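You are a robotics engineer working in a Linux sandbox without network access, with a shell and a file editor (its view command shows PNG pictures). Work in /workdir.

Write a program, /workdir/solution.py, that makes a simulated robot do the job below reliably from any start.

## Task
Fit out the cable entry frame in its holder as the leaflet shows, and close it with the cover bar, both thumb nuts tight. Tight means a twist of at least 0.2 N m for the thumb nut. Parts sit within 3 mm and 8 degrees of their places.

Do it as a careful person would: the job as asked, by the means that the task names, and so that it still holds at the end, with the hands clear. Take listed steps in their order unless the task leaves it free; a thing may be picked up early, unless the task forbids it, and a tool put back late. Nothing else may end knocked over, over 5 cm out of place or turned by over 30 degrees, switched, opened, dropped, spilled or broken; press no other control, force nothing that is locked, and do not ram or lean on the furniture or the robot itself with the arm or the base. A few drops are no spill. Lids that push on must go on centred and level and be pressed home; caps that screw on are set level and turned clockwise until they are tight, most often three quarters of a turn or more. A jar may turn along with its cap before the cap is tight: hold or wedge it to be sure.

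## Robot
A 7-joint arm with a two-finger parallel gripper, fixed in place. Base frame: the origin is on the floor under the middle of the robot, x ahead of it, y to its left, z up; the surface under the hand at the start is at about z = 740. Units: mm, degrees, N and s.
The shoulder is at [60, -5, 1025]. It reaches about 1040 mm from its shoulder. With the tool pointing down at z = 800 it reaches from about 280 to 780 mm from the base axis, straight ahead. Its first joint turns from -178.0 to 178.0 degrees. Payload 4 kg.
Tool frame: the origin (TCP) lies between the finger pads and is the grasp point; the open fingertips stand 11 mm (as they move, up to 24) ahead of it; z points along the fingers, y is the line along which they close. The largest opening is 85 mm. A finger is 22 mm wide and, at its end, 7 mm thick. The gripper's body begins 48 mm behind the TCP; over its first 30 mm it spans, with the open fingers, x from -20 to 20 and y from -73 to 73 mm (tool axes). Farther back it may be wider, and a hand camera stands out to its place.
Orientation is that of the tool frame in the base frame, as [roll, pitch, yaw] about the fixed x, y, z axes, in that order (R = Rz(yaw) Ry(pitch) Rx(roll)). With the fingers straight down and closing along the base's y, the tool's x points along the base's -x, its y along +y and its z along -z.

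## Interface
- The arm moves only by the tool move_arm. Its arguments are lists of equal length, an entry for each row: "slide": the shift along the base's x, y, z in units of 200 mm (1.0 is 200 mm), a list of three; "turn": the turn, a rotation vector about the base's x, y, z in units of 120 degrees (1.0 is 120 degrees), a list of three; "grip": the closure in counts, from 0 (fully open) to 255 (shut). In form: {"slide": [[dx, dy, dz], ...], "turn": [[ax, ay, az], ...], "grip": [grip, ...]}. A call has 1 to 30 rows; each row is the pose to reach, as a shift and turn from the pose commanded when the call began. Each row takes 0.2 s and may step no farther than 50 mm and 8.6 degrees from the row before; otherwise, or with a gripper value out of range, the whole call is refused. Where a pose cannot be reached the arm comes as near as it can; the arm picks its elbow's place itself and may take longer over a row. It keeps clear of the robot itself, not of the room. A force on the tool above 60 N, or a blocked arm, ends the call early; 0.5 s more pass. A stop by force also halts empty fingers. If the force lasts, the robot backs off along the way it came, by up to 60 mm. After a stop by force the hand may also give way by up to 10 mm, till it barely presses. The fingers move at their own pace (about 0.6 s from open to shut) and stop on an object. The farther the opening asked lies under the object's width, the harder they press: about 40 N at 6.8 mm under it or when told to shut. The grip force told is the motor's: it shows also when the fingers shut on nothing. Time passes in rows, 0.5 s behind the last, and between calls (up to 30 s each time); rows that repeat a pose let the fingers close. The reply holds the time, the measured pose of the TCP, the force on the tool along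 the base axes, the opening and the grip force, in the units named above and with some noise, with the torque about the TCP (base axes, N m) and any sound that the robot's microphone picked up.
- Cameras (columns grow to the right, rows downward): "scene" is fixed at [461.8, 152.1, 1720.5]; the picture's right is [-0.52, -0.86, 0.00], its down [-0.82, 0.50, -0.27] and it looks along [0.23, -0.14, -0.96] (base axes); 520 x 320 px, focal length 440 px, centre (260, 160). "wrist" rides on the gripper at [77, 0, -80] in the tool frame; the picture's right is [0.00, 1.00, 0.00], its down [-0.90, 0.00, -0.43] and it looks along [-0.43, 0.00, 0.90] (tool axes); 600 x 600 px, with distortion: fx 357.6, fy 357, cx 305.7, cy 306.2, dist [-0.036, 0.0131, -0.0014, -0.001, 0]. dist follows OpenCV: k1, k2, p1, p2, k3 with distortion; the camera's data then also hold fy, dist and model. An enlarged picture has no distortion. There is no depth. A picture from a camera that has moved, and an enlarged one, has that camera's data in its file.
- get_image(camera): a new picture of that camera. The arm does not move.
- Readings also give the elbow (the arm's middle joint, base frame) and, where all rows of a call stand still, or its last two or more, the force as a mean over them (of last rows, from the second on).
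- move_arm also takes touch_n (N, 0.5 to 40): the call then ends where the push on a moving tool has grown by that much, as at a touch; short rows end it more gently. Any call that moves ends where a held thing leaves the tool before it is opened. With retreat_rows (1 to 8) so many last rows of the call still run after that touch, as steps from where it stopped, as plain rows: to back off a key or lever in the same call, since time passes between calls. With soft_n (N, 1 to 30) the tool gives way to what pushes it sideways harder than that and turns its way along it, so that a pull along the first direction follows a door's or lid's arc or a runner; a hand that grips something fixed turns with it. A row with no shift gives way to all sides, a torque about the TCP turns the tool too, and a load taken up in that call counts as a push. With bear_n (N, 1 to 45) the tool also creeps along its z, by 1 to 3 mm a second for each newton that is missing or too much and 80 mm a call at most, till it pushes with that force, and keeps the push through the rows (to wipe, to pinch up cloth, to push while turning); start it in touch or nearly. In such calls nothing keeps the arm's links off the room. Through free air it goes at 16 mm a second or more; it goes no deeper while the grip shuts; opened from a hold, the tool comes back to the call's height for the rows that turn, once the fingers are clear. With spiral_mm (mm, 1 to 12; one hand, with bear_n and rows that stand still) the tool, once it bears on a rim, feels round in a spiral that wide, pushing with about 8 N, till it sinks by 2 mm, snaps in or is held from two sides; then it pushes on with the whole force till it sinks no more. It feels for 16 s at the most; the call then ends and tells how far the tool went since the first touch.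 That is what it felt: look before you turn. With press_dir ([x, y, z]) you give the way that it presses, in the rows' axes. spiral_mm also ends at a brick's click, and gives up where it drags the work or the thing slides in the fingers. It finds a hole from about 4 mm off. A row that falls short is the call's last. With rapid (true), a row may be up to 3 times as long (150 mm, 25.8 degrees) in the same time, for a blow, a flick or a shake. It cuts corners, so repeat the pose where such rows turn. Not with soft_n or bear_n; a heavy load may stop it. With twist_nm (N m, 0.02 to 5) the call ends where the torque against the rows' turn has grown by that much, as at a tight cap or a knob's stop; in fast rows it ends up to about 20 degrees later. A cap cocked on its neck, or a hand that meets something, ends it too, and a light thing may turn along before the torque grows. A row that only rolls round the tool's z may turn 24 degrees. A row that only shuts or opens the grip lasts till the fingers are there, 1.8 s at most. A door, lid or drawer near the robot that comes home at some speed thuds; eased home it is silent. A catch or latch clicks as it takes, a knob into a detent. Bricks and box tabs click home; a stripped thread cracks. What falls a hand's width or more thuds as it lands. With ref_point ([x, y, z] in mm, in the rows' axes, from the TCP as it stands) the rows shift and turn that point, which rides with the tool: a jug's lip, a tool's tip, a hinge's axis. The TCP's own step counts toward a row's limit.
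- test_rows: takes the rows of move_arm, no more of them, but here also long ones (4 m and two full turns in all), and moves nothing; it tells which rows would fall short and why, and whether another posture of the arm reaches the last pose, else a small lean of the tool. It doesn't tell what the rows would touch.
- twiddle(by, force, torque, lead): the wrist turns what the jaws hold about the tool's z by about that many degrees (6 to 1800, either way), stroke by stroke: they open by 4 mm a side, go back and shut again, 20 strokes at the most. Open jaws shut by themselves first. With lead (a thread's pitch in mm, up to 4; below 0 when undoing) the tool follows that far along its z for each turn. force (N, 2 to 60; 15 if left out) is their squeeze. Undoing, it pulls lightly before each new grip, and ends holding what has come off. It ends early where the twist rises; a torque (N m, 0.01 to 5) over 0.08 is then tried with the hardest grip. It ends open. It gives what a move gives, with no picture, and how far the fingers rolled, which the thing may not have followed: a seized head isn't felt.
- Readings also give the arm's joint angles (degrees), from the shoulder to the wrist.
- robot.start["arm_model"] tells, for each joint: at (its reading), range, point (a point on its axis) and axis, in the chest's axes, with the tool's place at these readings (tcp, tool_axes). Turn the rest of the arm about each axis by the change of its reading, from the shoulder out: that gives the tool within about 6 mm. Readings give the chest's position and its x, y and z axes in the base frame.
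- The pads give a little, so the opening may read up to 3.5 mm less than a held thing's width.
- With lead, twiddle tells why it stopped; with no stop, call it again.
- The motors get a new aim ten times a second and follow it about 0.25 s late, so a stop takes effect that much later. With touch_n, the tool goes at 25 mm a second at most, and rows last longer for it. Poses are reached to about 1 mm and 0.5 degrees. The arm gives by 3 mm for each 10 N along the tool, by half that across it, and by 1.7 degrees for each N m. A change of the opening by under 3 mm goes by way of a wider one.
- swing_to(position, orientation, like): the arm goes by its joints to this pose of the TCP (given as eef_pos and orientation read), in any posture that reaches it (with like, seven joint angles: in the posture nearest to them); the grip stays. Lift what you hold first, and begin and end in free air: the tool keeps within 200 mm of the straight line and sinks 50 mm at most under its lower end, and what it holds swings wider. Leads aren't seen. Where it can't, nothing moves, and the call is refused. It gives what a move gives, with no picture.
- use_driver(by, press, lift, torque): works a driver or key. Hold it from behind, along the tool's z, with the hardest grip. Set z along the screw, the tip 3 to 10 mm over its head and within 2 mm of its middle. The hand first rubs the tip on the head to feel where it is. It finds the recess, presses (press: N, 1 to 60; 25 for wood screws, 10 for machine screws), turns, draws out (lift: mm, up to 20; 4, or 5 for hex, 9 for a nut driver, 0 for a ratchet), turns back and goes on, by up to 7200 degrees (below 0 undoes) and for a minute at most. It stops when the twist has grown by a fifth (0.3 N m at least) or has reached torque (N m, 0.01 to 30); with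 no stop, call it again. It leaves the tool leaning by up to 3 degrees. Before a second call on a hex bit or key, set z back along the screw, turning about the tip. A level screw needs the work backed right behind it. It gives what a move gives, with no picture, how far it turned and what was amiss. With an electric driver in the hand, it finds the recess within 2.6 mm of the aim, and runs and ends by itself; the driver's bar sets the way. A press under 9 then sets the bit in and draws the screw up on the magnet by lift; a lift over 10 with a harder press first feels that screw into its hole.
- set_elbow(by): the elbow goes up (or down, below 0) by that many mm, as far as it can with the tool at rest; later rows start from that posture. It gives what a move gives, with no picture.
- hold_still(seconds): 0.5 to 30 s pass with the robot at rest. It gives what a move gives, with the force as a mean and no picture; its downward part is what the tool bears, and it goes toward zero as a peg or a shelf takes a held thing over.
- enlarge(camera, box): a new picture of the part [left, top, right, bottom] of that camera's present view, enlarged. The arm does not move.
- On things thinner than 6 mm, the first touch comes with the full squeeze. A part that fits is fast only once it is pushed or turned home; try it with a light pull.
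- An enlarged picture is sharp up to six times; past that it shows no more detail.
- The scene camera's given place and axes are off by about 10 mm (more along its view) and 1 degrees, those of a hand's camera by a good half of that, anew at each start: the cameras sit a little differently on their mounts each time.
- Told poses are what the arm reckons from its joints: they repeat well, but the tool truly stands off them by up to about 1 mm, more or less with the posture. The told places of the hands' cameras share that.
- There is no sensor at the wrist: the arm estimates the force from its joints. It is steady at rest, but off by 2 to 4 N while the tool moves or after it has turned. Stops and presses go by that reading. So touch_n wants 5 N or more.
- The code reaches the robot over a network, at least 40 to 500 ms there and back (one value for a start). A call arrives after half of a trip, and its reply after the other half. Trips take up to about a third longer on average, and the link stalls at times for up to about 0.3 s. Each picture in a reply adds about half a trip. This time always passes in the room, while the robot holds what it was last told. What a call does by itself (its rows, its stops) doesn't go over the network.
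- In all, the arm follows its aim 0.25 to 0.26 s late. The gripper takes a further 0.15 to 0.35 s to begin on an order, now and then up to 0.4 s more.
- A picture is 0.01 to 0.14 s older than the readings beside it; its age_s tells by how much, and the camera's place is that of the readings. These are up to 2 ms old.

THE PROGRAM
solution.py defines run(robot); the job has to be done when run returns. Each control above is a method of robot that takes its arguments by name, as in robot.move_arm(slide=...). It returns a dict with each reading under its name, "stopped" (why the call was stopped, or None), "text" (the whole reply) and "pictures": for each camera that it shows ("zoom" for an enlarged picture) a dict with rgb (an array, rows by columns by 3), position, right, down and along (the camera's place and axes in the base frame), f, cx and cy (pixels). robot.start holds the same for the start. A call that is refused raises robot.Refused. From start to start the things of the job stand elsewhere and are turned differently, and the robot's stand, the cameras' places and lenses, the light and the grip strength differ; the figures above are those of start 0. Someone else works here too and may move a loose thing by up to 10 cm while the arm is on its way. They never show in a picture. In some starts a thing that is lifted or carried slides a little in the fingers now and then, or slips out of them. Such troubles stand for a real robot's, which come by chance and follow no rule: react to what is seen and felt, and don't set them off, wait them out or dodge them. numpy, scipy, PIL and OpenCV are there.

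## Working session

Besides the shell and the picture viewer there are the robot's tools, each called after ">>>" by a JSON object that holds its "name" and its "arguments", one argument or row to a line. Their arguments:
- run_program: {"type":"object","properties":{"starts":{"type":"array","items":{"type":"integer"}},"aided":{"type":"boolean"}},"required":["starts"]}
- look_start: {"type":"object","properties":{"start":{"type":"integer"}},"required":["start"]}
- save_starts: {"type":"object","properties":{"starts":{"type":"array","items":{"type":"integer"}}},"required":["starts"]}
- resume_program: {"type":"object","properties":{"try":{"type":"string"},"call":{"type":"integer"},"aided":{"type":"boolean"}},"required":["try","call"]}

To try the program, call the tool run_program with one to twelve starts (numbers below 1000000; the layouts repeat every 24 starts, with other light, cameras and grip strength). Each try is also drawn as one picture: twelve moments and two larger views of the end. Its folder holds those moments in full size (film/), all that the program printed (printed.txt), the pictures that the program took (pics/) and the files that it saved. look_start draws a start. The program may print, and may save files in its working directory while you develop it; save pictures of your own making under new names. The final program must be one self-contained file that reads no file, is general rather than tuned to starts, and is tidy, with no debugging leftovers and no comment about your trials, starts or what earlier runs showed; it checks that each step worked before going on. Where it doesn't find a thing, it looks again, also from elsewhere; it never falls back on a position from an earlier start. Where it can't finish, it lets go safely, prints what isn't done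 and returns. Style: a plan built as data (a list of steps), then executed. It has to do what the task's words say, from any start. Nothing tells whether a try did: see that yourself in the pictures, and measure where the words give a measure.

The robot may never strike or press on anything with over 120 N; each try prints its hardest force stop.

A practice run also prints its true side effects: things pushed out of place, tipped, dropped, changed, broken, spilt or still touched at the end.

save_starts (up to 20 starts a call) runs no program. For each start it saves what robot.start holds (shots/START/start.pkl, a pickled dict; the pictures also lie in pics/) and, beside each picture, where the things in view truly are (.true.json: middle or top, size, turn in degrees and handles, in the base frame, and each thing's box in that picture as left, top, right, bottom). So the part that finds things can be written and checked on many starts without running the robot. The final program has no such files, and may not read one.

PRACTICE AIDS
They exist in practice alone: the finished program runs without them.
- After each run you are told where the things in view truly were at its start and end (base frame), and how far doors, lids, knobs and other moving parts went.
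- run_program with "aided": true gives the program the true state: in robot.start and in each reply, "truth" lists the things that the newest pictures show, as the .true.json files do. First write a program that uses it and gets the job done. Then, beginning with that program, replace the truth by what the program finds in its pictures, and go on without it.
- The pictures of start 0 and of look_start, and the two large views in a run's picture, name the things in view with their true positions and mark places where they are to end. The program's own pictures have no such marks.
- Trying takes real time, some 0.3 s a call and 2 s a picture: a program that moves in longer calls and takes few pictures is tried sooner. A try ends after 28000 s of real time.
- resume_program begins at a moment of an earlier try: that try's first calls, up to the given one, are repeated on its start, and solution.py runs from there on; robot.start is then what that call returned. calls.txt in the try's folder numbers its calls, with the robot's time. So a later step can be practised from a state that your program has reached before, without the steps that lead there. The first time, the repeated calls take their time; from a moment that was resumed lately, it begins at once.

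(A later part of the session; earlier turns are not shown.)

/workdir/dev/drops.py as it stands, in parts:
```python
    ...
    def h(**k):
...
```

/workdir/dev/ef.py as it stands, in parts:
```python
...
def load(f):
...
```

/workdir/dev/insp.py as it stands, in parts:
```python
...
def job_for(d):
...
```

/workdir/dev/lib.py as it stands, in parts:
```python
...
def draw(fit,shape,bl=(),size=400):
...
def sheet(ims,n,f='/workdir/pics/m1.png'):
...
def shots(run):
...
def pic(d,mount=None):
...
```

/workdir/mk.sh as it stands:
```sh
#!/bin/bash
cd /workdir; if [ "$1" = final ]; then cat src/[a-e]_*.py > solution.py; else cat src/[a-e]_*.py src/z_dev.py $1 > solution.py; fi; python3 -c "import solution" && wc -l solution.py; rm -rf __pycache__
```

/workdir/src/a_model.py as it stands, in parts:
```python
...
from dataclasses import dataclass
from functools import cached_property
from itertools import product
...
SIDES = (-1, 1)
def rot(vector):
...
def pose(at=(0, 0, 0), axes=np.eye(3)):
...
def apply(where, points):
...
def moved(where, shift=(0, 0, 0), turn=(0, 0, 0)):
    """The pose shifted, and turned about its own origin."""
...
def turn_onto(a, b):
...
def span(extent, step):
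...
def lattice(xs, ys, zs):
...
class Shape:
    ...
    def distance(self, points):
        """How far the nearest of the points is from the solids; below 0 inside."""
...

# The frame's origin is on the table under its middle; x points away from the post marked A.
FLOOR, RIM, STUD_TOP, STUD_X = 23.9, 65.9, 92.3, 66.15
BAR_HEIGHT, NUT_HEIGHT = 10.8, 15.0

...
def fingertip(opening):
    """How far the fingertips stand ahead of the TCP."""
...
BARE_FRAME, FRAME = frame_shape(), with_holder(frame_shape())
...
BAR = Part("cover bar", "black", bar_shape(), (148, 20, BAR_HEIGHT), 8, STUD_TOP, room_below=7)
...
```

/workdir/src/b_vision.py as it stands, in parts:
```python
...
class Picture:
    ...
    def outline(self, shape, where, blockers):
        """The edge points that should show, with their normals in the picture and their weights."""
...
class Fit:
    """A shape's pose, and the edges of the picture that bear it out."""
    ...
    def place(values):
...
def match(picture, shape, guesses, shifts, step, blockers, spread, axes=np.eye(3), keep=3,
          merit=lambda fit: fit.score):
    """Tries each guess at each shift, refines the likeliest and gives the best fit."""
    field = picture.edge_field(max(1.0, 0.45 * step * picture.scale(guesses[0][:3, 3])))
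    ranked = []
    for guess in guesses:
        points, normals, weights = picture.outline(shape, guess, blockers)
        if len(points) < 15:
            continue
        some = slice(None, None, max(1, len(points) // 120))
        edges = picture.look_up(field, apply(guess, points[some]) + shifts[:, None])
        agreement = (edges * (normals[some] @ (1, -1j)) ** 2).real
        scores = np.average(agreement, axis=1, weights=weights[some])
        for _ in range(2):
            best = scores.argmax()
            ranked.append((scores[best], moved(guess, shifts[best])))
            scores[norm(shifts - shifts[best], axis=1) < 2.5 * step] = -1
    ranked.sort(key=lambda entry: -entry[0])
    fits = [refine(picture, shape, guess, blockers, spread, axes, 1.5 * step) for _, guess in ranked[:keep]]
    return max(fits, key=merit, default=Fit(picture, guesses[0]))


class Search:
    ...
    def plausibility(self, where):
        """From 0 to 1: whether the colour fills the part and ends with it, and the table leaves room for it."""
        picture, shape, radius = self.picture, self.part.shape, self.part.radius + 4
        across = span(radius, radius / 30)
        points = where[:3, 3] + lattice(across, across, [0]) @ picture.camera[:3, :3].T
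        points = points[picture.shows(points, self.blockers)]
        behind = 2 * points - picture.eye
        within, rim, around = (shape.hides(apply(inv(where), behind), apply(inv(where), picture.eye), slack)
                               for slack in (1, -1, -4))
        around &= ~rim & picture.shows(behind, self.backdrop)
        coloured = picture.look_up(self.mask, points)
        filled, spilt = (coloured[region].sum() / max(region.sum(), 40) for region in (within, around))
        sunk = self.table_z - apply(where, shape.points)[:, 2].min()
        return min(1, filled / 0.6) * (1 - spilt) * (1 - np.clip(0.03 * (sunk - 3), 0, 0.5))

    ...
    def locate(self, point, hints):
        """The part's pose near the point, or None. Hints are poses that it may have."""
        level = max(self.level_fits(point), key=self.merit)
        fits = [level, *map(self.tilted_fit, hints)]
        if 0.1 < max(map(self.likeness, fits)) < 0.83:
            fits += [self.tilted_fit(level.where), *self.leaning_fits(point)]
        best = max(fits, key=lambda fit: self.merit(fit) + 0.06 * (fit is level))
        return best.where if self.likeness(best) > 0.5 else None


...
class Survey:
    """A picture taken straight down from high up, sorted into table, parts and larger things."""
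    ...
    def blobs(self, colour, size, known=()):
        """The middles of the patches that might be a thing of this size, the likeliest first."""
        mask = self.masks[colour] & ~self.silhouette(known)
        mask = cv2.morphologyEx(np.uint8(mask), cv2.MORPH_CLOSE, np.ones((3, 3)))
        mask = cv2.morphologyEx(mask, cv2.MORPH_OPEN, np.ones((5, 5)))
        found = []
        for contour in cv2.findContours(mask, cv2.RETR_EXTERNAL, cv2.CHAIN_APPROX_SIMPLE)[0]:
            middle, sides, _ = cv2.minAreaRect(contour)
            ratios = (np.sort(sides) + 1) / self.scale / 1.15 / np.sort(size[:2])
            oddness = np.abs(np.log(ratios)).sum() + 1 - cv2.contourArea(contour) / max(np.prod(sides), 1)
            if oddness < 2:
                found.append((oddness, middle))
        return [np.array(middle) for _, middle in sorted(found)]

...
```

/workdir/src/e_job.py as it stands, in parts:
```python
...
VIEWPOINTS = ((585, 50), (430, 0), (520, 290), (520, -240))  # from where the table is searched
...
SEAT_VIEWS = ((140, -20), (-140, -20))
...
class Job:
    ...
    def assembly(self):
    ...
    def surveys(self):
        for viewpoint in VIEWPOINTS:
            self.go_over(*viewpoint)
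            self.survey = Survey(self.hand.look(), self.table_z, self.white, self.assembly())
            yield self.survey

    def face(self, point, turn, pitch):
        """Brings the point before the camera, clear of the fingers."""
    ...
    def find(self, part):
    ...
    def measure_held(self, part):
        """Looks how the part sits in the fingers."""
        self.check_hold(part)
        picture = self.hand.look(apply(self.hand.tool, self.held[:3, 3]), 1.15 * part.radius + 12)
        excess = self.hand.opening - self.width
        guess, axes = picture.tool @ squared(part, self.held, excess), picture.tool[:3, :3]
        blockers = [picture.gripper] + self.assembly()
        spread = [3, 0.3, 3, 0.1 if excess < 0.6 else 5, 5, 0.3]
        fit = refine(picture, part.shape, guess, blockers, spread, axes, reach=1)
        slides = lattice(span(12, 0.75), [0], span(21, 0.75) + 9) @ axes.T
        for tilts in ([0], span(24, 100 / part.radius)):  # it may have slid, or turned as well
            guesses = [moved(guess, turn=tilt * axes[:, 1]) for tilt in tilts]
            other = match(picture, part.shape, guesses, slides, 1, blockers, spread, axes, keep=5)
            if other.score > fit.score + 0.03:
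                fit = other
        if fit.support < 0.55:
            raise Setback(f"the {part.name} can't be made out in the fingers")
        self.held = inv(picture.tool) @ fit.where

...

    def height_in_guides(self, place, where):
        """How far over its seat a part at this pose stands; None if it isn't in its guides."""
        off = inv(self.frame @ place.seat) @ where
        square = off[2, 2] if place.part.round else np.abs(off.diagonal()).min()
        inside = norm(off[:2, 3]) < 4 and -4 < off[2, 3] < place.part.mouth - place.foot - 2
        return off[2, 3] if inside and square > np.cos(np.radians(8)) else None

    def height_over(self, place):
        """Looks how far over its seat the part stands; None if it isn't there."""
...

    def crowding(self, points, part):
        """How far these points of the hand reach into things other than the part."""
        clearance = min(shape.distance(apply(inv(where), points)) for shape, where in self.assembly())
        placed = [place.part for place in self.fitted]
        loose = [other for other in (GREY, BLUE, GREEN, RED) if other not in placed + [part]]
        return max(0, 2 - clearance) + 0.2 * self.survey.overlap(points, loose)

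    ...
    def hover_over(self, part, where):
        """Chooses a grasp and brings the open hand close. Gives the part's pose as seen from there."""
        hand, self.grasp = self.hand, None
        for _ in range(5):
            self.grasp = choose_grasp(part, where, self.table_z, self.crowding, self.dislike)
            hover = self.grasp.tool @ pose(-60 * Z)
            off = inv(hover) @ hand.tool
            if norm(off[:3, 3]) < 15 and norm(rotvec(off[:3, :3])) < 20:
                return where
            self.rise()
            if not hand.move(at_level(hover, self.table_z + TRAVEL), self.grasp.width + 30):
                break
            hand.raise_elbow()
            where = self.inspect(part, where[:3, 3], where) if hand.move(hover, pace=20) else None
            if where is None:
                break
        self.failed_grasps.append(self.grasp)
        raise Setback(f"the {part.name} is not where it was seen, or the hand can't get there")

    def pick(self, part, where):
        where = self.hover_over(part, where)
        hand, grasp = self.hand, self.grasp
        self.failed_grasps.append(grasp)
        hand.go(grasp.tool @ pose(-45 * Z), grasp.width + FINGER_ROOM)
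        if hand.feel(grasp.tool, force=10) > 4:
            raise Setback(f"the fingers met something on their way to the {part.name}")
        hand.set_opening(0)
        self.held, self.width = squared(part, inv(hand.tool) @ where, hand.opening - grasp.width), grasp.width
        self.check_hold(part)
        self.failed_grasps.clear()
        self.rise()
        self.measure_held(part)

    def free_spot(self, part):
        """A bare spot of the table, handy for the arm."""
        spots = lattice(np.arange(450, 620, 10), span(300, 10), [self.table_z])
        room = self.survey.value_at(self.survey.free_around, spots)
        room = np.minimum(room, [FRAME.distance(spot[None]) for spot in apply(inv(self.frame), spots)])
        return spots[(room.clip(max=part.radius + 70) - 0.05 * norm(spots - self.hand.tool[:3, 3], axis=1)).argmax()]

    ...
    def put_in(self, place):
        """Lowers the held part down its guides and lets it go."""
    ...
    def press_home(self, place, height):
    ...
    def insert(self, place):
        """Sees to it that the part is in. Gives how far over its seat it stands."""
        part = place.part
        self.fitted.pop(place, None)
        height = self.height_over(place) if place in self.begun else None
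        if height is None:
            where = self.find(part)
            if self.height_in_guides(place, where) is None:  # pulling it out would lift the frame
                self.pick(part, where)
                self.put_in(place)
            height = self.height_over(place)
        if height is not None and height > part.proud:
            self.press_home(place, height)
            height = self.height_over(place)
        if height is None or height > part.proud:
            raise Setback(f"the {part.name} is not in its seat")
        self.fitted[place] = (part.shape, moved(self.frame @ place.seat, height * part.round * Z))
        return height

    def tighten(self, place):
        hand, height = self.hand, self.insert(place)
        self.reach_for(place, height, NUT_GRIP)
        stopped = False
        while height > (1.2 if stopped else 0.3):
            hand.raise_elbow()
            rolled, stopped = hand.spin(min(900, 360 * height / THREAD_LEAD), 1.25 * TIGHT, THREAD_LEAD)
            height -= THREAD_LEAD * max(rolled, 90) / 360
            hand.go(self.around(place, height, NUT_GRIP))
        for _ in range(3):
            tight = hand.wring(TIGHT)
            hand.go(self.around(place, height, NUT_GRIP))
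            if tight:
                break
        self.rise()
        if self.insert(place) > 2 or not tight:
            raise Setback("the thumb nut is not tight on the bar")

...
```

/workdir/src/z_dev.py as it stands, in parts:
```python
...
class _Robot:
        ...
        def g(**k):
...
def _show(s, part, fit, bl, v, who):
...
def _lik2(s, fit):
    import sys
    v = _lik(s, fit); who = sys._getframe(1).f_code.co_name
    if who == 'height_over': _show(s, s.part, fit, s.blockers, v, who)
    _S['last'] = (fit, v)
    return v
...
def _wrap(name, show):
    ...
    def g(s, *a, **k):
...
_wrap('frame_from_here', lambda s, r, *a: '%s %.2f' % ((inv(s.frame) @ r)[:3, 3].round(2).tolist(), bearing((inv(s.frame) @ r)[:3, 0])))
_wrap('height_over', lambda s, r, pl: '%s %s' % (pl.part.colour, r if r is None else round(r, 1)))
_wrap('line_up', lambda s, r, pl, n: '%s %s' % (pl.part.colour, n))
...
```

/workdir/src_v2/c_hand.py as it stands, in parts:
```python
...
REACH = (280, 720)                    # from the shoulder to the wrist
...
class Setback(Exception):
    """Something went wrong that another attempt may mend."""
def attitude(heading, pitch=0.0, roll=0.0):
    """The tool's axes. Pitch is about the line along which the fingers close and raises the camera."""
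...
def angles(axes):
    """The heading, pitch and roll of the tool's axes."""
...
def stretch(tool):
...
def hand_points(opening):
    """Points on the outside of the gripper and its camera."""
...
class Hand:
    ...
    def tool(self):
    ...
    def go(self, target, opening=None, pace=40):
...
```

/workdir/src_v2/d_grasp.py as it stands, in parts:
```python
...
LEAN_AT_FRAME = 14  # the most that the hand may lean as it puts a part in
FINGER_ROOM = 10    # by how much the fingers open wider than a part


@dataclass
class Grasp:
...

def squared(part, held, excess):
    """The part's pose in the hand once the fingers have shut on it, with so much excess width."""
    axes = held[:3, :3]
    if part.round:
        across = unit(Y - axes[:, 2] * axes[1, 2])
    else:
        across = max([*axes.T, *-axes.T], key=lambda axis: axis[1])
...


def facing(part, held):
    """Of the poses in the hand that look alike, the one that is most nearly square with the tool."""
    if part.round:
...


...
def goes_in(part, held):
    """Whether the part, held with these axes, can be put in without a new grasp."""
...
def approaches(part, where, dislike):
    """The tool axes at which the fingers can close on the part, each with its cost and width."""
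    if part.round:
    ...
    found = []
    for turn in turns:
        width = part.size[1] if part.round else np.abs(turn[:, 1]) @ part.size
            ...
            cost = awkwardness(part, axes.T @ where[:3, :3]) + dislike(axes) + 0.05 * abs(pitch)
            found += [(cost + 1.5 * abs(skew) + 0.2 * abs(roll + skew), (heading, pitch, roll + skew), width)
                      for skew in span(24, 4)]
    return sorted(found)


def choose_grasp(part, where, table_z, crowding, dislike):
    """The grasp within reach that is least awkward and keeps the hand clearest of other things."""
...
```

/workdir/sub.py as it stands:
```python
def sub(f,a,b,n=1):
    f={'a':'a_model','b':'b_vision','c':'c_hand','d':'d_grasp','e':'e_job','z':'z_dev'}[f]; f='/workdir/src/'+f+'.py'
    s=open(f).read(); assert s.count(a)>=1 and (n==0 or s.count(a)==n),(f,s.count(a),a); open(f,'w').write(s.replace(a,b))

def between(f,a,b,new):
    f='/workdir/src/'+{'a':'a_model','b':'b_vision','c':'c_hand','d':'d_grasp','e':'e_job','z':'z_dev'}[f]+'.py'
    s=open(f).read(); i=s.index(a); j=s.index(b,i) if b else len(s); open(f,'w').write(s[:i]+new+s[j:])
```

View /workdir/pics/m1.png

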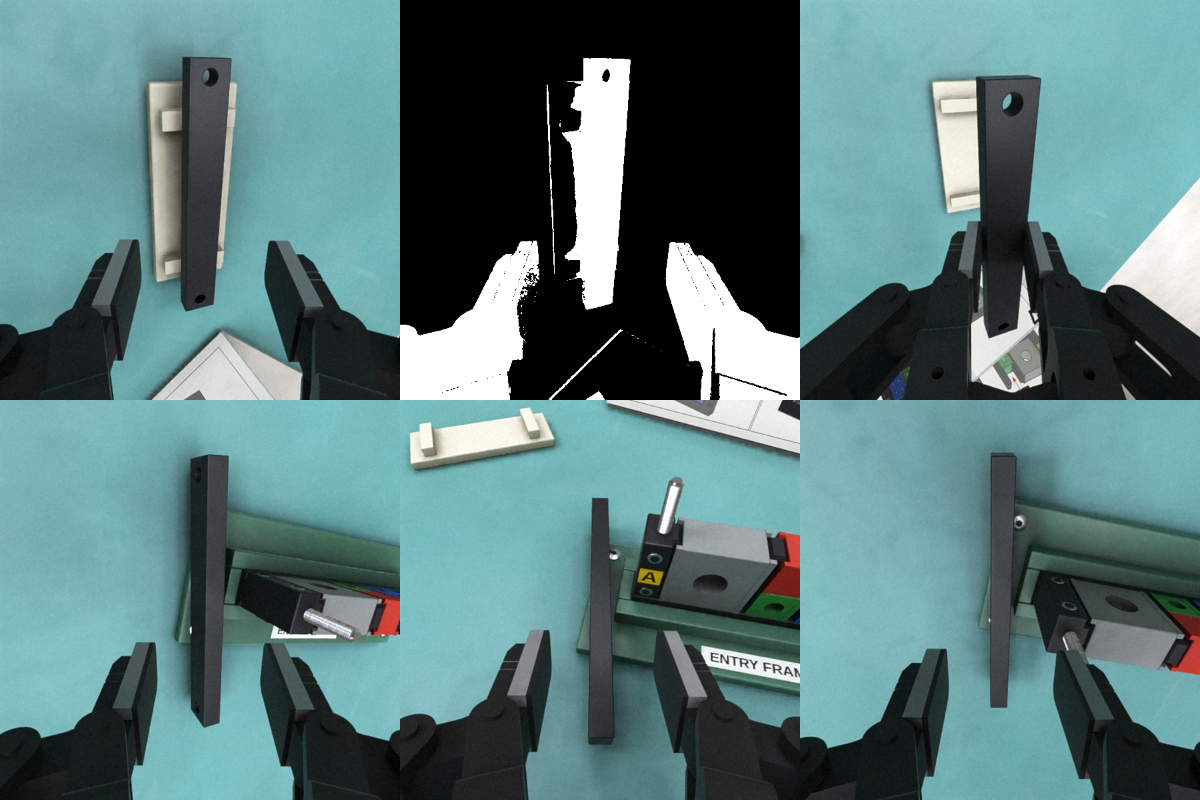

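```bash
cd /workdir && cat > /tmp/v.py <<'EOF'
__name__='x'
exec(open('/workdir/dev/insp.py').read())
ims=[];S=shots('023_start49');j=job_for(S[52]);_r=refine;F=[]
def refine(*a,**k):
    f=_r(*a,**k);F.append((f,a[3]));return f
try:j.measure_held(BAR)
except Setback as e:print(e)
print([round(f.support,2) for f,_ in F],F[0][0].where[:3,3])
ims.append(draw(F[0][0],BAR.shape,F[0][1],600));ims.append(draw(Fit(j.pic,j.pic.tool@S[52]['state']['held']),BAR.shape,F[0][1],600))
sheet(ims,2)
EOF
python3 /tmp/v.py | cut -c1-400;  sed -n '/STEP fit the red/,/STEP fit the blue/p' runs/023_start48/log.txt | grep -B1 "^FIT\|SETB" | sed 's/ F \[.*j3/ j3/; s/ t [0-9.]* / /' | grep -v "^--" | cut -c1-150 | head -50
```

```text
the cover bar can't be made out in the fingers
[np.float64(0.3), np.float64(0.31), np.float64(0.3), np.float64(0.42), np.float64(0.42), np.float64(0.41), np.float64(0.4), np.float64(0.43)] [825.9  277.23 870.98]
  #106 move  [584.9, 49.9, 1119.8] [-180.1   15.9   -0.1] j3/7 9 -4
FIT f026 p31 inspect red sup 0.98 lik 0.98 [ 588.2 -186.9  750.7] yaw -71.9 tilt 0.2 [([590.0, -186.0, 750.0], -72.0, 0)]
  #110 move  [588.2, -186.8, 827.6] [-71.9  -0.1   0. ] j3/7 -8 122
FIT f027 p32 inspect red sup 0.90 lik 0.90 [ 589.7 -186.3  750.8] yaw -71.9 tilt 0.4 [([590.0, -186.0, 750.0], -72.0, 0)]
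  #116 move  [590.0, -186.0, 889.9] [-71.9  -0.6  -0.2] j3/7 -8 122
FIT f028 p33 held red sup 0.97 lik 0.97 [ 590.3 -186.9  871.7] held [-0.7  0.1 18.2] [-0.   0.3  0. ] [([590.0, -186.0, 872.0], -72.0, 0)]
DROP [689.7, 54.9, 889.8]
SETBACK the small red grommet is not in the fingers
  #123 move  [652.8, 79.2, 917.6] [-34.8 -19.7   0. ] j3/7 -9 113
FIT f029 p34 height_over red sup 0.54 lik 0.53 [691.3  55.8 806.1] yaw -90.4 tilt 0.4 [([690.0, 56.0, 809.0], -90.0, 15)]
  #126 move  [658.5, 21.6, 917.5] [ 45.5 -19.9   0.4] j3/7 27 -102
FIT f030 p35 height_over red sup 0.54 lik 0.54 [688.1  54.6 810.7] yaw -89.7 tilt 6.0 [([690.0, 56.0, 809.0], -90.0, 15)]
  #128 move  [585.1, 50.1, 1120.3] [-180.    16.1    0.1] j3/7 7 -4
FIT f031 p37 inspect-wide18 red sup 0.95 lik 0.88 [693.4  59.8 782.2] yaw -178.5 tilt 95.3 [([690.0, 56.0, 809.0], -90.0, 15)]
  #132 move  [682.6, 99.8, 850.6] [-88.4 -31.9   8. ] j3/7 4 54
FIT f032 p38 inspect-NONE red sup 0.60 lik 0.01 [685.3  81.  798.3] yaw -155.2 tilt 90.0 [([690.0, 56.0, 809.0], -90.0, 15)]
SETBACK the small red grommet is not where it was seen, or the hand can't get there
  #136 move  [652.8, 79.2, 917.4] [-34.8 -20.   -0.1] j3/7 -14 109
FIT f033 p39 height_over red sup 0.53 lik 0.53 [691.5  55.8 806. ] yaw -90.3 tilt 0.5 [([690.0, 56.0, 809.0], -90.0, 15)]
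  #139 move  [659.0, 22.2, 917.6] [ 45.5 -20.3   0.1] j3/7 22 -104
FIT f034 p40 height_over red sup 0.78 lik 0.78 [689.7  56.  808.9] yaw -90.1 tilt 10.0 [([690.0, 56.0, 809.0], -90.0, 15)]
  #141 move  [585.2, 50.0, 1120.0] [-180.    16.1    0.2] j3/7 2 -6
FIT f035 p42 inspect-wide19 red sup 0.97 lik 0.91 [695.8  57.7 764.1] yaw -177.6 tilt 86.2 [([690.0, 56.0, 809.0], -90.0, 15)]
  #145 move  [693.1, 16.4, 837.4] [-267.5  -31.9   -3.9] j3/7 6 -57
FIT f036 p43 inspect-NONE red sup 0.00 lik 0.00 [688.6  65.7 754.1] yaw -143.7 tilt 0.0 [([690.0, 56.0, 809.0], -90.0, 15)]
SETBACK the small red grommet is not where it was seen, or the hand can't get there
  #150 move  [652.7, 78.9, 917.1] [-34.8 -20.1  -0.1] j3/7 -18 107
FIT f037 p44 height_over red sup 0.54 lik 0.53 [691.6  55.6 805.9] yaw -90.3 tilt 0.6 [([690.0, 56.0, 809.0], -90.0, 15)]
  #153 move  [658.7, 21.7, 917.5] [ 45.3 -20.2  -0. ] j3/7 17 -107
FIT f038 p45 height_over red sup 0.78 lik 0.78 [689.9  56.  808.9] yaw -90.1 tilt 10.1 [([690.0, 56.0, 809.0], -90.0, 15)]
  #155 move  [584.6, 49.9, 1120.0] [-180.2   16.     0.3] j3/7 -2 -7
FIT f039 p47 inspect red sup 0.89 lik 0.84 [693.5  57.7 771.3] yaw -176.3 tilt 89.4 [([690.0, 56.0, 809.0], -90.0, 15)]
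  #159 move  [691.2, 98.8, 842.6] [-86.2 -32.   -0.2] j3/7 -4 62
FIT f040 p48 inspect-NONE red sup 0.71 lik 0.00 [685.4  31.6 761.2] yaw -89.0 tilt 2.1 [([690.0, 56.0, 809.0], -90.0, 15)]
SETBACK the small red grommet is not where it was seen, or the hand can't get there
  #164 move  [652.6, 79.6, 917.7] [-34.8 -20.2  -0.1] j3/7 -22 105
FIT f041 p49 height_over red sup 0.52 lik 0.51 [691.7  55.7 804.6] yaw -90.2 tilt 4.7 [([690.0, 56.0, 809.0], -90.0, 15)]
  #168 move  [658.4, 21.9, 917.4] [ 45.3 -20.1   0.1] j3/7 23 -104
FIT f042 p50 height_over red sup 0.78 lik 0.78 [689.8  56.1 809. ] yaw -90.1 tilt 10.0 [([690.0, 56.0, 809.0], -90.0, 15)]
  #170 move  [585.5, 50.2, 1119.7] [-180.3   16.1    0.2] j3/7 3 -6
FIT f043 p52 inspect red sup 0.91 lik 0.83 [695.1  58.3 767.2] yaw -87.8 tilt 1.1 [([690.0, 56.0, 809.0], -90.0, 15)]
  #174 move  [693.5, 58.9, 844.6] [-87.9  -0.5   0.8] j3/7 -13 80
FIT f044 p53 inspect-NONE-wide22 red sup 0.61 lik 0.33 [686.   68.2 796.7] yaw -66.5 tilt 14.3 [([690.0, 56.0, 809.0], -90.0, 15)]
SETBACK the small red grommet is not where it was seen, or the hand can't get there
  #179 move  [653.0, 79.0, 917.7] [-34.6 -20.2  -0. ] j3/7 -17 108
FIT f045 p54 height_over red sup 0.52 lik 0.52 [691.1  56.  806.7] yaw -90.6 tilt 2.1 [([690.0, 56.0, 809.0], -90.0, 15)]
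  #182 move  [658.5, 22.0, 917.9] [ 45.4 -20.1   0.2] j3/7 18 -106
FIT f046 p55 height_over red sup 0.47 lik 0.47 [688.   53.6 812. ] yaw -90.4 tilt 5.0 [([690.0, 56.0, 809.0], -90.0, 15)]
  #184 move  [584.7, 50.5, 1120.0] [-180.    16.2   -0.1] j3/7 -1 -7
FIT f047 p57 inspect red sup 0.92 lik 0.85 [692.5  58.5 781.5] yaw -179.0 tilt 88.5 [([690.0, 56.0, 809.0], -90.0, 15)]
```

View /workdir/pics/m1.png

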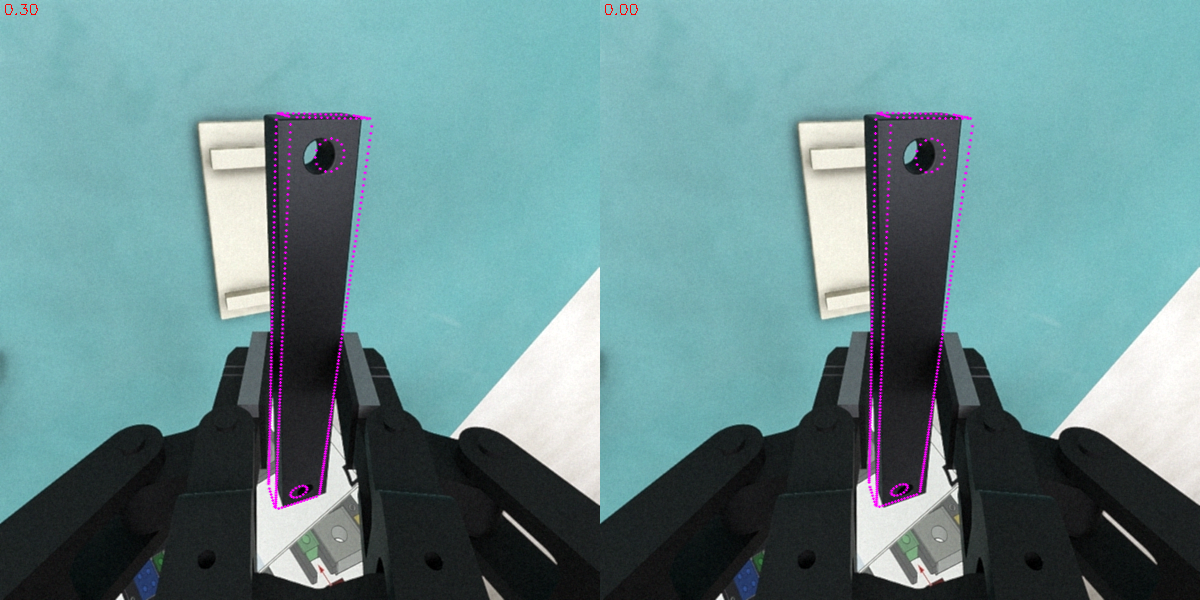

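```bash
cd /workdir && python3 - <<'EOF'
from sub import *
between('d','def squared','def facing','''def squared(part, held, askew):
    """The part's pose in the hand once the fingers have shut on it. Askew, they hold it by two edges."""
    for index in [2] if part.round else np.abs(held[1, :3]).argsort()[:2]:
        axis = held[:3, index]
        if not askew or abs(axis[0]) > 0.7:
            held = moved(held, turn=turn_onto(axis, axis * (1, 0, 1)))
    return moved(held, -held[1, 3] * Y)


''')
sub('e','''        excess = self.hand.opening - self.width
        guess, axes = picture.tool @ squared(part, self.held, excess), picture.tool[:3, :3]
''','''        askew = self.hand.opening > self.width + 0.6
        guess, axes = picture.tool @ squared(part, self.held, askew), picture.tool[:3, :3]
''')
sub('e','spread = [3, 0.3, 3, 0.1 if excess < 0.6 else 5, 5, 0.3]','spread = [3, 0.3, 3, 5, 5, 2] if askew else [3, 0.3, 3, 0.1, 5, 0.3]')
sub('e','''self.held, self.width = squared(part, inv(hand.tool) @ where, hand.opening - grasp.width), grasp.width''',
'''self.held, self.width = squared(part, inv(hand.tool) @ where, askew=True), grasp.width''')
sub('b','''        points, normals, weights = picture.outline(shape, guess, blockers)
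        if len(points) < 15:
            continue''','''        points, normals, weights = picture.outline(shape, guess, blockers[:1])
        if len(points) < 15:
            continue''')
sub('b','''    """Tries each guess at each shift, refines the likeliest and gives the best fit."""''',
'''    """Tries each guess at each shift, heeding the first blocker alone. Gives the best of the likeliest, refined."""''')
sub('b','''        sunk = self.table_z - apply(where, shape.points)[:, 2].min()
        return min(1, filled / 0.6) * (1 - spilt) * (1 - np.clip(0.03 * (sunk - 3), 0, 0.5))''',
'''        edges = apply(where, shape.points)
        sunk = max(self.table_z - 1 - edges[:, 2].min(), -clearance(edges, self.blockers[1:]))
        return min(1, filled / 0.6) * (1 - spilt) * (1 - np.clip(0.05 * (sunk - 2), 0, 0.4))''')
sub('b','and the table leaves room for it','and there is room for it')
sub('b','''        if 0.1 < max(map(self.likeness, fits)) < 0.83:''','''        if 0.1 < max(map(self.likeness, fits)) < (0.83 if level.support < 0.95 else 0.7):''')
sub('a','''

# The frame's origin''','''

def clearance(points, things):
    """How far the points keep from these things, each a shape and its pose."""
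    return min(shape.distance(apply(inv(where), points)) for shape, where in things)


# The frame's origin''')
sub('e','''        clearance = min(shape.distance(apply(inv(where), points)) for shape, where in self.assembly())
''','')
sub('e','max(0, 2 - clearance) +','max(0, 2 - clearance(points, self.assembly())) +')
sub('e','''[FRAME.distance(spot[None]) for spot in apply(inv(self.frame), spots)]''','''[clearance([spot], [(FRAME, self.frame)]) for spot in spots]''')
sub('e','''        for viewpoint in VIEWPOINTS:
''','''        """Surveys from all viewpoints; after each failed grasp, another one comes first."""
        for viewpoint in np.roll(VIEWPOINTS, -len(self.failed_grasps), axis=0):
''')
EOF
export OMP_NUM_THREADS=1 OPENBLAS_NUM_THREADS=1
python3 /tmp/v.py | cut -c1-100; python3 dev/insp.py 023_start48:37:42:47:52:57 022_start17:green 023_start49:50:51 & python3 dev/seat.py $(cd runs; ls -d 019* 022* 023*) | cut -c1-200; wait
```

```text
[np.float64(0.91), np.float64(0.91), np.float64(0.91), np.float64(0.91), np.float64(0.91), np.float6
023_start48 37 red  old 0.88 new 0.85 2s [  2.   3. -26.] tilt 89 15
023_start48 42 red  old 0.91 new 0.89 2s [  2.   2. -27.] tilt 88 15
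023_start48 47 red  old 0.84 new 0.86 2s [  2.   2. -28.] tilt 89 15
023_start48 52 red  old 0.83 new 0.84 2s [  3.   2. -27.] tilt 88 15
023_start48 57 red  old 0.85 new 0.84 21s [-2. -2. 12.] tilt 87 15
022_start17 16 green  old 0.97 new 0.97 2s [-2.  1. -2.] tilt 0 0
022_start17 17 green h old 0.93 new 0.93 3s [-1.  0.  0.] tilt 0 0
022_start17 22 green  old 0.79 new 0.92 24s [-0. -0. -1.] tilt 35 36
022_start17 23 green old 0.00 None 1s [54]
022_start17 27 green  old 0.90 new 0.90 23s [-0. -0. -0.] tilt 35 36
022_start17 28 green h old 0.85 new 0.85 4s [-0.  1. -0.] tilt 36 36
023_start49 50 black  old 0.80 new 0.80 3s [ 1.  1. -3.] tilt 1 0
023_start49 51 black h old 0.76 new 0.75 4s [ 1.  0. -0.] tilt 1 0
13 looked at
019_start13 89 brass (np.float64(1.0), np.float64(1.0)) 1.6535059732362924 [array([ 0.13,  0.09, -0.1 ])]
022_start17 19 green (np.float64(0.4656555951240585), np.float64(0.48188759843992984)) None [array([ 0.55, -3.28, 36.55])]
022_start17 20 green (np.float64(0.5341788658178149), np.float64(0.5957598074536488)) None [array([ 0.55, -3.28, 36.55])]
022_start17 24 green (np.float64(0.4643329289926793), np.float64(0.4816435864331958)) None [array([ 0.55, -3.28, 36.55])]
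022_start17 25 green (np.float64(0.5339978807412101), np.float64(0.5934846912901014)) None [array([ 0.55, -3.28, 36.55])]
022_start19 29 green (np.float64(0.9766996892115466), np.float64(0.9766996892115466)) 0.8723843838729408 [array([ 0.9 ,  0.09, -0.68])]
022_start19 125 brass (np.float64(0.9889085557508095), np.float64(0.9889085557508095)) 7.04181649523855 [array([-0.16,  0.29,  5.52])]
022_start21 12 grey (np.float64(0.7535748871283071), np.float64(0.7559298086505831)) 5.528782917537114 []
022_start21 61 brass (np.float64(0.9973679299528323), np.float64(0.9973679299528323)) 7.586371436193872 [array([0.22, 0.16, 6.01])]
022_start22 13 grey (np.float64(0.8120972586068425), np.float64(0.8172371146739744)) 2.864882054455393 []
023_start46 83 brass (np.float64(0.9943909194471474), np.float64(0.9943909194471474)) 7.340209026978073 [array([-0.47, -0.7 ,  5.65])]
023_start46 84 brass (np.float64(0.99439156544369), np.float64(0.99439156544369)) 7.2204822191721405 [array([-0.47, -0.7 ,  5.65])]
023_start46 85 brass (np.float64(1.0), np.float64(1.0)) 1.1834149999334613 [array([-0.47, -0.7 , -0.35])]
023_start48 34 red (np.float64(0.5322646853559465), np.float64(0.5342001933026954)) None [array([ 0.25,  2.29, 13.67])]
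023_start48 35 red (np.float64(0.46519452062603933), np.float64(0.46519452062603933)) None [array([ 0.25,  2.29, 13.67])]
023_start48 39 red (np.float64(0.5303301366828598), np.float64(0.5332681885013595)) None [array([ 0.25,  2.29, 13.67])]
023_start48 40 red (np.float64(0.502230851670489), np.float64(0.502230851670489)) None [array([ 0.25,  2.29, 13.67])]
023_start48 44 red (np.float64(0.5305146201036733), np.float64(0.5324402630078608)) None [array([ 0.25,  2.29, 13.67])]
023_start48 45 red (np.float64(0.46651241608435307), np.float64(0.46651241608435307)) None [array([ 0.25,  2.29, 13.67])]
023_start48 49 red (np.float64(0.5244409563461545), np.float64(0.5253791333700295)) None [array([ 0.25,  2.29, 13.67])]
023_start48 50 red (np.float64(0.7819043520623661), np.float64(0.7819043520623661)) None [array([ 0.25,  2.29, 13.67])]
023_start48 54 red (np.float64(0.519248196315312), np.float64(0.5201888633376224)) None [array([ 0.25,  2.29, 13.67])]
023_start48 55 red (np.float64(0.46807901733018864), np.float64(0.46807901733018864)) None [array([ 0.25,  2.29, 13.67])]
023_start48 60 red (np.float64(0.512913653879309), np.float64(0.5147959058201504)) None [array([ 0.25,  2.29, 13.67])]
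023_start48 61 red (np.float64(0.46240184340627927), np.float64(0.46240184340627927)) None [array([ 0.25,  2.29, 13.67])]
023_start48 65 red (np.float64(0.5214928051668748), np.float64(0.5233960635798925)) None [array([ 0.25,  2.29, 13.67])]
023_start48 66 red (np.float64(0.7736251882019667), np.float64(0.7736251882019667)) None [array([ 0.25,  2.29, 13.67])]
023_start48 71 red (np.float64(0.5440880799018165), np.float64(0.546070185839528)) None [array([ 0.25,  2.29, 13.67])]
023_start48 86 red (np.float64(0.9592122091698176), np.float64(0.9592122091698176)) 1.3993748869677347 [array([ 0.25,  1.29, -0.33])]
023_start49 19 grey (np.float64(0.9138158291742996), np.float64(0.9138158291742996)) 1.589880443815332 [array([0.06, 0.17, 0.06])]
023_start50 22 grey (np.float64(0.9905271028794551), np.float64(0.9905271028794551)) 1.4508967529337724 [array([-0.18,  0.43, -0.12])]
023_start51 25 grey (np.float64(0.9626450068224872), np.float64(0.9676850330362176)) 1.270124489752675 [array([-0.1, -1.2, -0.6])]
023_start51 33 green (np.float64(0.982783024312833), np.float64(0.982783024312833)) 0.5533150519081573 [array([-0.13, -0.05, -1.1 ])]
023_start51 49 blue (np.float64(0.9951625308840016), np.float64(0.9951625308840016)) 1.3829973319458304 [array([-0.15, -0.9 , -0.6 ])]
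023_start51 74 brass (np.float64(1.0), np.float64(1.0)) 6.951162149583752 [array([-0.08, -1.15,  5.1 ])]
023_start51 75 brass (np.float64(1.0), np.float64(1.0)) 6.966088882651206 [array([-0.08, -1.15,  5.1 ])]
023_start51 76 brass (np.float64(0.9930529064825869), np.float64(0.9930529064825869)) 1.3123163078083735 [array([-0.08, -1.15, -0.9 ])]
023_start51 89 brass (np.float64(0.9969341171795564), np.float64(0.9969341171795564)) 7.278846541606413 [array([-0.18, -0.85,  5.1 ])]
023_start51 90 brass (np.float64(1.0), np.float64(1.0)) 0.695572517007804 [array([-0.18, -0.85, -0.9 ])]
('black', False) 0.04 0.1 0.11 0.17 0.31 0.36
('black', True) 0.89 0.91 0.91 0.92 0.93 0.93 0.94 0.94 0.94 0.95 0.95 0.96 0.99
('blue', False) 0.0 0.0 0.0 0.0 0.0 0.0 0.0 0.05 0.05 0.06 0.06 0.06 0.06
('blue', True) 0.92 0.96 0.96 0.97 0.97 0.97 0.98 0.98 0.98 0.99 0.99 0.99 0.99 1.0 1.0 1.0
('brass', False) 0.0 0.0 0.0 0.0 0.0 0.0 0.0 0.06
('brass', True) 0.98 0.98 0.98 0.98 0.99 0.99 0.99 0.99 0.99 0.99 0.99 0.99 0.99 0.99 0.99 0.99 0.99 0.99 0.99 0.99 0.99 0.99 0.99 0.99 0.99 0.99 0.99 0.99 0.99 0.99 0.99 0.99 0.99 0.99 0.99 0.99 0.99
('green', False) 0.0 0.0 0.0 0.0 0.0 0.0 0.0 0.0 0.0
('green', True) 0.46 0.47 0.53 0.53 0.87 0.87 0.89 0.92 0.96 0.97 0.97 0.97 0.98 0.98 0.98 0.98 0.99 0.99 0.99 0.99
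('grey', False) 0.03 0.04 0.05 0.08 0.09 0.1 0.12 0.18 0.18 0.75 0.81
('grey', True) 0.84 0.91 0.91 0.92 0.92 0.93 0.95 0.95 0.96 0.96 0.97 0.98 0.98 0.99 0.99
('red', False) 0.0 0.0 0.0 0.0 0.0 0.0 0.0 0.0 0.0 0.0 0.0 0.0 0.0 0.0 0.0 0.0 0.0 0.0 0.0 0.0 0.0
('red', True) 0.46 0.47 0.47 0.47 0.5 0.51 0.52 0.52 0.52 0.53 0.53 0.53 0.54 0.62 0.77 0.78 0.92 0.94 0.96 0.96 0.97 0.97 0.97 0.98 0.99 0.99 0.99 0.99 0.99 1.0 1.0
```

```bash
cd /workdir && python3 - <<'EOF'
from sub import *
sub('b','''        edges = apply(where, shape.points)
        sunk = max(self.table_z - 1 - edges[:, 2].min(), -clearance(edges, self.blockers[1:]))''',
'''        body = apply(where, np.vstack([shape.points, *(0.4 * side * np.diag(self.part.size) for side in SIDES)]))
        sunk = max(self.table_z - 1 - body[:, 2].min(), -clearance(body, self.blockers[1:]))''')
between('d','def choose_grasp',None,'''def swept_points(width):
    """Points that the hand passes on its way to grasping a part so wide."""
    near, wide = hand_points(width + FINGER_ROOM), hand_points(width + HOVER_ROOM)
    return np.vstack([near, near - HOVER / 2 * Z, wide - (HOVER - 5) * Z])


def choose_grasp(part, where, table_z, crowding, dislike):
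    """The grasp within reach that is least awkward and keeps the hand clearest of other things."""
    floor = max(table_z, apply(where, part.shape.points)[:, 2].min() - part.room_below)
    options = [(cost + 0.3 * abs(along), bearings, width, along)
               for cost, bearings, width in approaches(part, where, dislike)
               for along in span(max(0, part.size[0] / 2 - 25), 15)]
    best, least = None, np.inf
    for cost, bearings, width, along in sorted(options):
        if cost >= least:
            break
        axes = attitude(*bearings)
        tool = pose(apply(where, along * X) + axes[:, 2] * (part.grip_depth - fingertip(width)), axes)
        if not REACH[0] < stretch(tool) < REACH[1]:
            continue
        points = apply(tool, swept_points(width))
        rise = max(0, floor + 2 - points[:, 2].min())
        for extra in (0, 0.4 * part.grip_depth, 0.8 * part.grip_depth):
            total = cost + 1.5 * (rise + extra) + 15 * crowding(points + (rise + extra) * Z, part)
            if total < least:
                best, least = Grasp(moved(tool, (rise + extra) * Z), width), total
    if best is None:
        raise Setback(f"the {part.name} is out of reach")
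    return best
''')
sub('d','def swept_points','@cache\ndef swept_points')
sub('a','import cached_property','import cache, cached_property')
sub('d','''FINGER_ROOM = 10    # by how much the fingers open wider than a part
''','''FINGER_ROOM = 10    # by how much the fingers open wider than a part
HOVER = 60          # how far short of its grasp the hand takes a last look
HOVER_ROOM = 30     # by how much the fingers open wider for that look
''')
sub('d','''    found = []
    for turn in turns:''','''    for turn in turns:''')
sub('d','''            found += [(cost + 1.5 * abs(skew) + 0.2 * abs(roll + skew), (heading, pitch, roll + skew), width)
                      for skew in span(24, 4)]
    return sorted(found)
''','''            for skew in span(24, 4):
                yield cost + 1.5 * abs(skew) + 0.2 * abs(roll + skew), (heading, pitch, roll + skew), width
''')
sub('e','pose(-60 * Z)','pose(-HOVER * Z)')
sub('e','self.grasp.width + 30','self.grasp.width + HOVER_ROOM')
sub('e','hand.go(grasp.tool @ pose(-45 * Z), grasp.width + FINGER_ROOM)','hand.go(grasp.tool @ pose((10 - HOVER) * Z), grasp.width + FINGER_ROOM)')
sub('e','''        if height is None or height > part.proud:
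            raise''','''        if height is None or height > part.proud + 1:
            raise''')
sub('e','self.insert(place) > 2 or','self.insert(place) > 2.5 or')
EOF
cat > dev/gr.py <<'EOF'
# offline: grasps for all nominal layouts + special cases
__name__='x'
exec(open('/workdir/dev/insp.py').read())
import json
S=shots('023_start49');j=job_for(S[55]);j.grasp=None;j.failed_grasps=[]
j.survey=Survey(pic(S[53]),j.table_z,j.white,j.assembly())
def show(tag,part,w):
    t=time.time();g=choose_grasp(part,w,j.table_z,j.crowding,j.dislike);h=inv(g.tool)@w
    print(tag,w[:3,3],angles(g.tool).round(),'off',h[:3,3].round(),'goes',goes_in(part,h),'crowd %.1f'%j.crowding(apply(g.tool,swept_points(g.width)),part),'%.1fs'%(time.time()-t))
show('edge',BAR,pose((678,141,758),rot(-169*Z)@rot(90*X)))
j.survey.overlap=lambda*a:0
for s in range(24):
    T=json.load(open(f'/workdir/shots/{s}/pics/000_scene.true.json'));T=T if isinstance(T,list) else T['things']
    for t in T:
        if t['name']==BAR.name: show(s,BAR,pose(t['centre'],rot(t['yaw']*Z)))
EOF
export OMP_NUM_THREADS=1 OPENBLAS_NUM_THREADS=1
python3 dev/insp.py 023_start48:37:42:47:52:57 & python3 dev/gr.py; wait
```

```text
edge [678. 141. 758.] [-169.   -0.   -0.] off [30.  0. 16.] goes False crowd 0.0 0.8s
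0 [761. 258. 761.] [-61.  -0.   8.] off [-0. -0. 16.] goes True crowd 0.0 0.1s
1 [835. 280. 761.] [-60.  -0.  20.] off [ 0. -1. 20.] goes False crowd 0.0 0.1s
2 [726. 304. 761.] [-58.   0.   4.] off [-0.  0. 16.] goes True crowd 0.0 0.0s
3 [782. 281. 761.] [-74.   0.  12.] off [ 0. -0. 18.] goes True crowd 0.0 0.1s
4 [769. 279. 761.] [-102.   12.    4.] off [-0. -0. 17.] goes True crowd 0.0 0.1s
5 [748. 278. 761.] [-116.    6.    0.] off [15.  0. 18.] goes True crowd 0.0 0.0s
6 [803. 180. 761.] [-121.   12.    0.] off [15.  0. 19.] goes True crowd 0.0 0.0s
7 [730. 243. 761.] [-101.   -0.    0.] off [ 0.  0. 16.] goes True crowd 0.0 0.0s
8 [750. 290. 761.] [-95.   6.   4.] off [ 0.  0. 16.] goes True crowd 0.0 0.0s
9 [731. 237. 761.] [-71.  -0.   0.] off [ 0. -0. 16.] goes True crowd 0.0 0.0s
10 [697. 243. 761.] [-91.  -0.   0.] off [ 0. -0. 16.] goes True crowd 0.0 0.0s
11 [764. 194. 761.] [-73.  -0.   4.] off [-0.  0. 16.] goes True crowd 0.0 0.0s
12 [823. 150. 761.] [-91.  -0.  12.] off [ 0. -0. 18.] goes True crowd 0.0 0.1s
13 [779. 265. 761.] [-91.   6.   8.] off [-0. -0. 17.] goes True crowd 0.0 0.1s
14 [773. 250. 761.] [-76.  -0.   8.] off [ 0. -0. 16.] goes True crowd 0.0 0.0s
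15 [751. 218. 761.] [-62.  -0.   4.] off [-0.  0. 16.] goes True crowd 0.0 0.0s
16 [832. 207. 761.] [-127.   12.    0.] off [44.  0. 26.] goes True crowd 0.0 0.0s
17 [711. 280. 761.] [-111.   -0.    0.] off [ 0.  0. 16.] goes True crowd 0.0 0.0s
18 [738. 304. 761.] [-54.  -6.   4.] off [-0.  0. 16.] goes True crowd 0.0 0.0s
19 [799. 301. 761.] [-85.  -0.  16.] off [ 0. -1. 19.] goes False crowd 0.0 0.0s
20 [720. 236. 761.] [-85.  -0.   0.] off [ 0.  0. 16.] goes True crowd 0.0 0.0s
21 [763. 234. 761.] [-94.   0.   4.] off [15.  0. 16.] goes True crowd 0.0 0.0s
22 [809. 247. 761.] [-117.   12.    4.] off [15. -0. 20.] goes True crowd 0.0 0.0s
23 [790. 276. 761.] [-83.  -0.  12.] off [ 0. -0. 18.] goes True crowd 0.0 0.0s
023_start48 37 red  old 0.88 new 0.82 20s [  2.   3. -26.] tilt 89 15
023_start48 42 red  old 0.91 new 0.84 2s [  2.   2. -27.] tilt 88 15
023_start48 47 red  old 0.84 new 0.94 20s [-1. -1. -0.] tilt 15 15
023_start48 52 red  old 0.83 new 0.86 21s [-2.  1. 12.] tilt 95 15
023_start48 57 red  old 0.85 new 0.84 22s [-2. -2. 12.] tilt 87 15
5 looked at
```

```bash
cd /workdir && python3 - <<'EOF'
from sub import *
sub('d','cost + 0.3 * abs(along)','cost + along ** 2 / 45')
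between('e','    def height_in_guides','    def crowding','''    def look_at_seat(self, place):
        """The pose of the part that is in its guides or on them; None if it isn't there."""
        part, seat = place.part, self.frame @ place.seat
        shifts = lattice(span(2, 1), span(2, 1), np.arange(-1, part.mouth - place.foot - 2))
        for view in SEAT_VIEWS:
            self.face(seat[:3, 3], *view)
            search = self.search(part, seat[:3, 3], part.radius + 25)
            fit = match(search.picture, part.shape, [seat], shifts, 1, search.blockers, [1, 1, 3, 2, 2, 1],
                        merit=search.merit)
            likeness = search.likeness(fit)
            if not 0.4 < likeness < 0.8:
                return fit.where if likeness > 0.4 else None
        return search.locate(fit.where[:3, 3], [fit.where])

    def height_in_guides(self, place, where):
        """How far over its seat a part at this pose stands; None if there is none in the guides."""
        if where is None:
            return None
        off = inv(self.frame @ place.seat) @ where
        square = off[2, 2] if place.part.round else np.abs(off.diagonal()).min()
        inside = norm(off[:2, 3]) < 4 and -4 < off[2, 3] < place.part.mouth - place.foot - 2
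        return off[2, 3] if inside and square > np.cos(np.radians(8)) else None

''')
between('e','        height = self.height_over(place) if place in self.begun','        if height is None or height > part.proud + 1','''        where = self.look_at_seat(place) if place in self.begun else None
        if self.height_in_guides(place, where) is None:
            if where is None or len(self.failed_grasps) % 2:
                where = self.find(part)
            if self.height_in_guides(place, where) is None:  # pulling it out would lift the frame
                self.pick(part, where)
                self.put_in(place)
            where = self.look_at_seat(place)
        height = self.height_in_guides(place, where)
        if height is not None and height > part.proud:
            self.press_home(place, height)
            height = self.height_in_guides(place, self.look_at_seat(place))
''')
sub('e',' or len(self.failed_grasps) % 2','')
sub('z',"if who == 'height_over': _show(s, s.part, fit, s.blockers, v, who)","if who == 'look_at_seat': _show(s, s.part, fit, s.blockers, v, 'height_over')")
sub('z',"_wrap('height_over', lambda s, r, pl: '%s %s' % (pl.part.colour, r if r is None else round(r, 1)))","_wrap('look_at_seat', lambda s, r, pl: '%s %s' % (pl.part.colour, r if r is None else np.array([s.height_in_guides(pl, r) or np.nan])))")
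EOF
./mk.sh dev/drops.py; cat > rep2.py <<'EOF'
import sys,glob,re,os
# short report: setbacks other than forced drops, with the preceding fit
for d in sorted(glob.glob(f'/workdir/runs/{sys.argv[1]}_start*'),key=lambda s:int(s.split('start')[1])):
    L=open(d+'/log.txt').read().split('\n');F=[abs(float(x)) for l in L for m in [re.search(r' F \[(.*?)\]',l)] if m for x in m[1].split()]
    print('==',d.split('/')[-1],'maxF',max(F),'wide',[int(x) for x in re.findall(r'-wide(\d+)','\n'.join(L))],'wring',[l[6:] for l in L if l.startswith('WRING')])
EOF
```

```text
1489 solution.py
```

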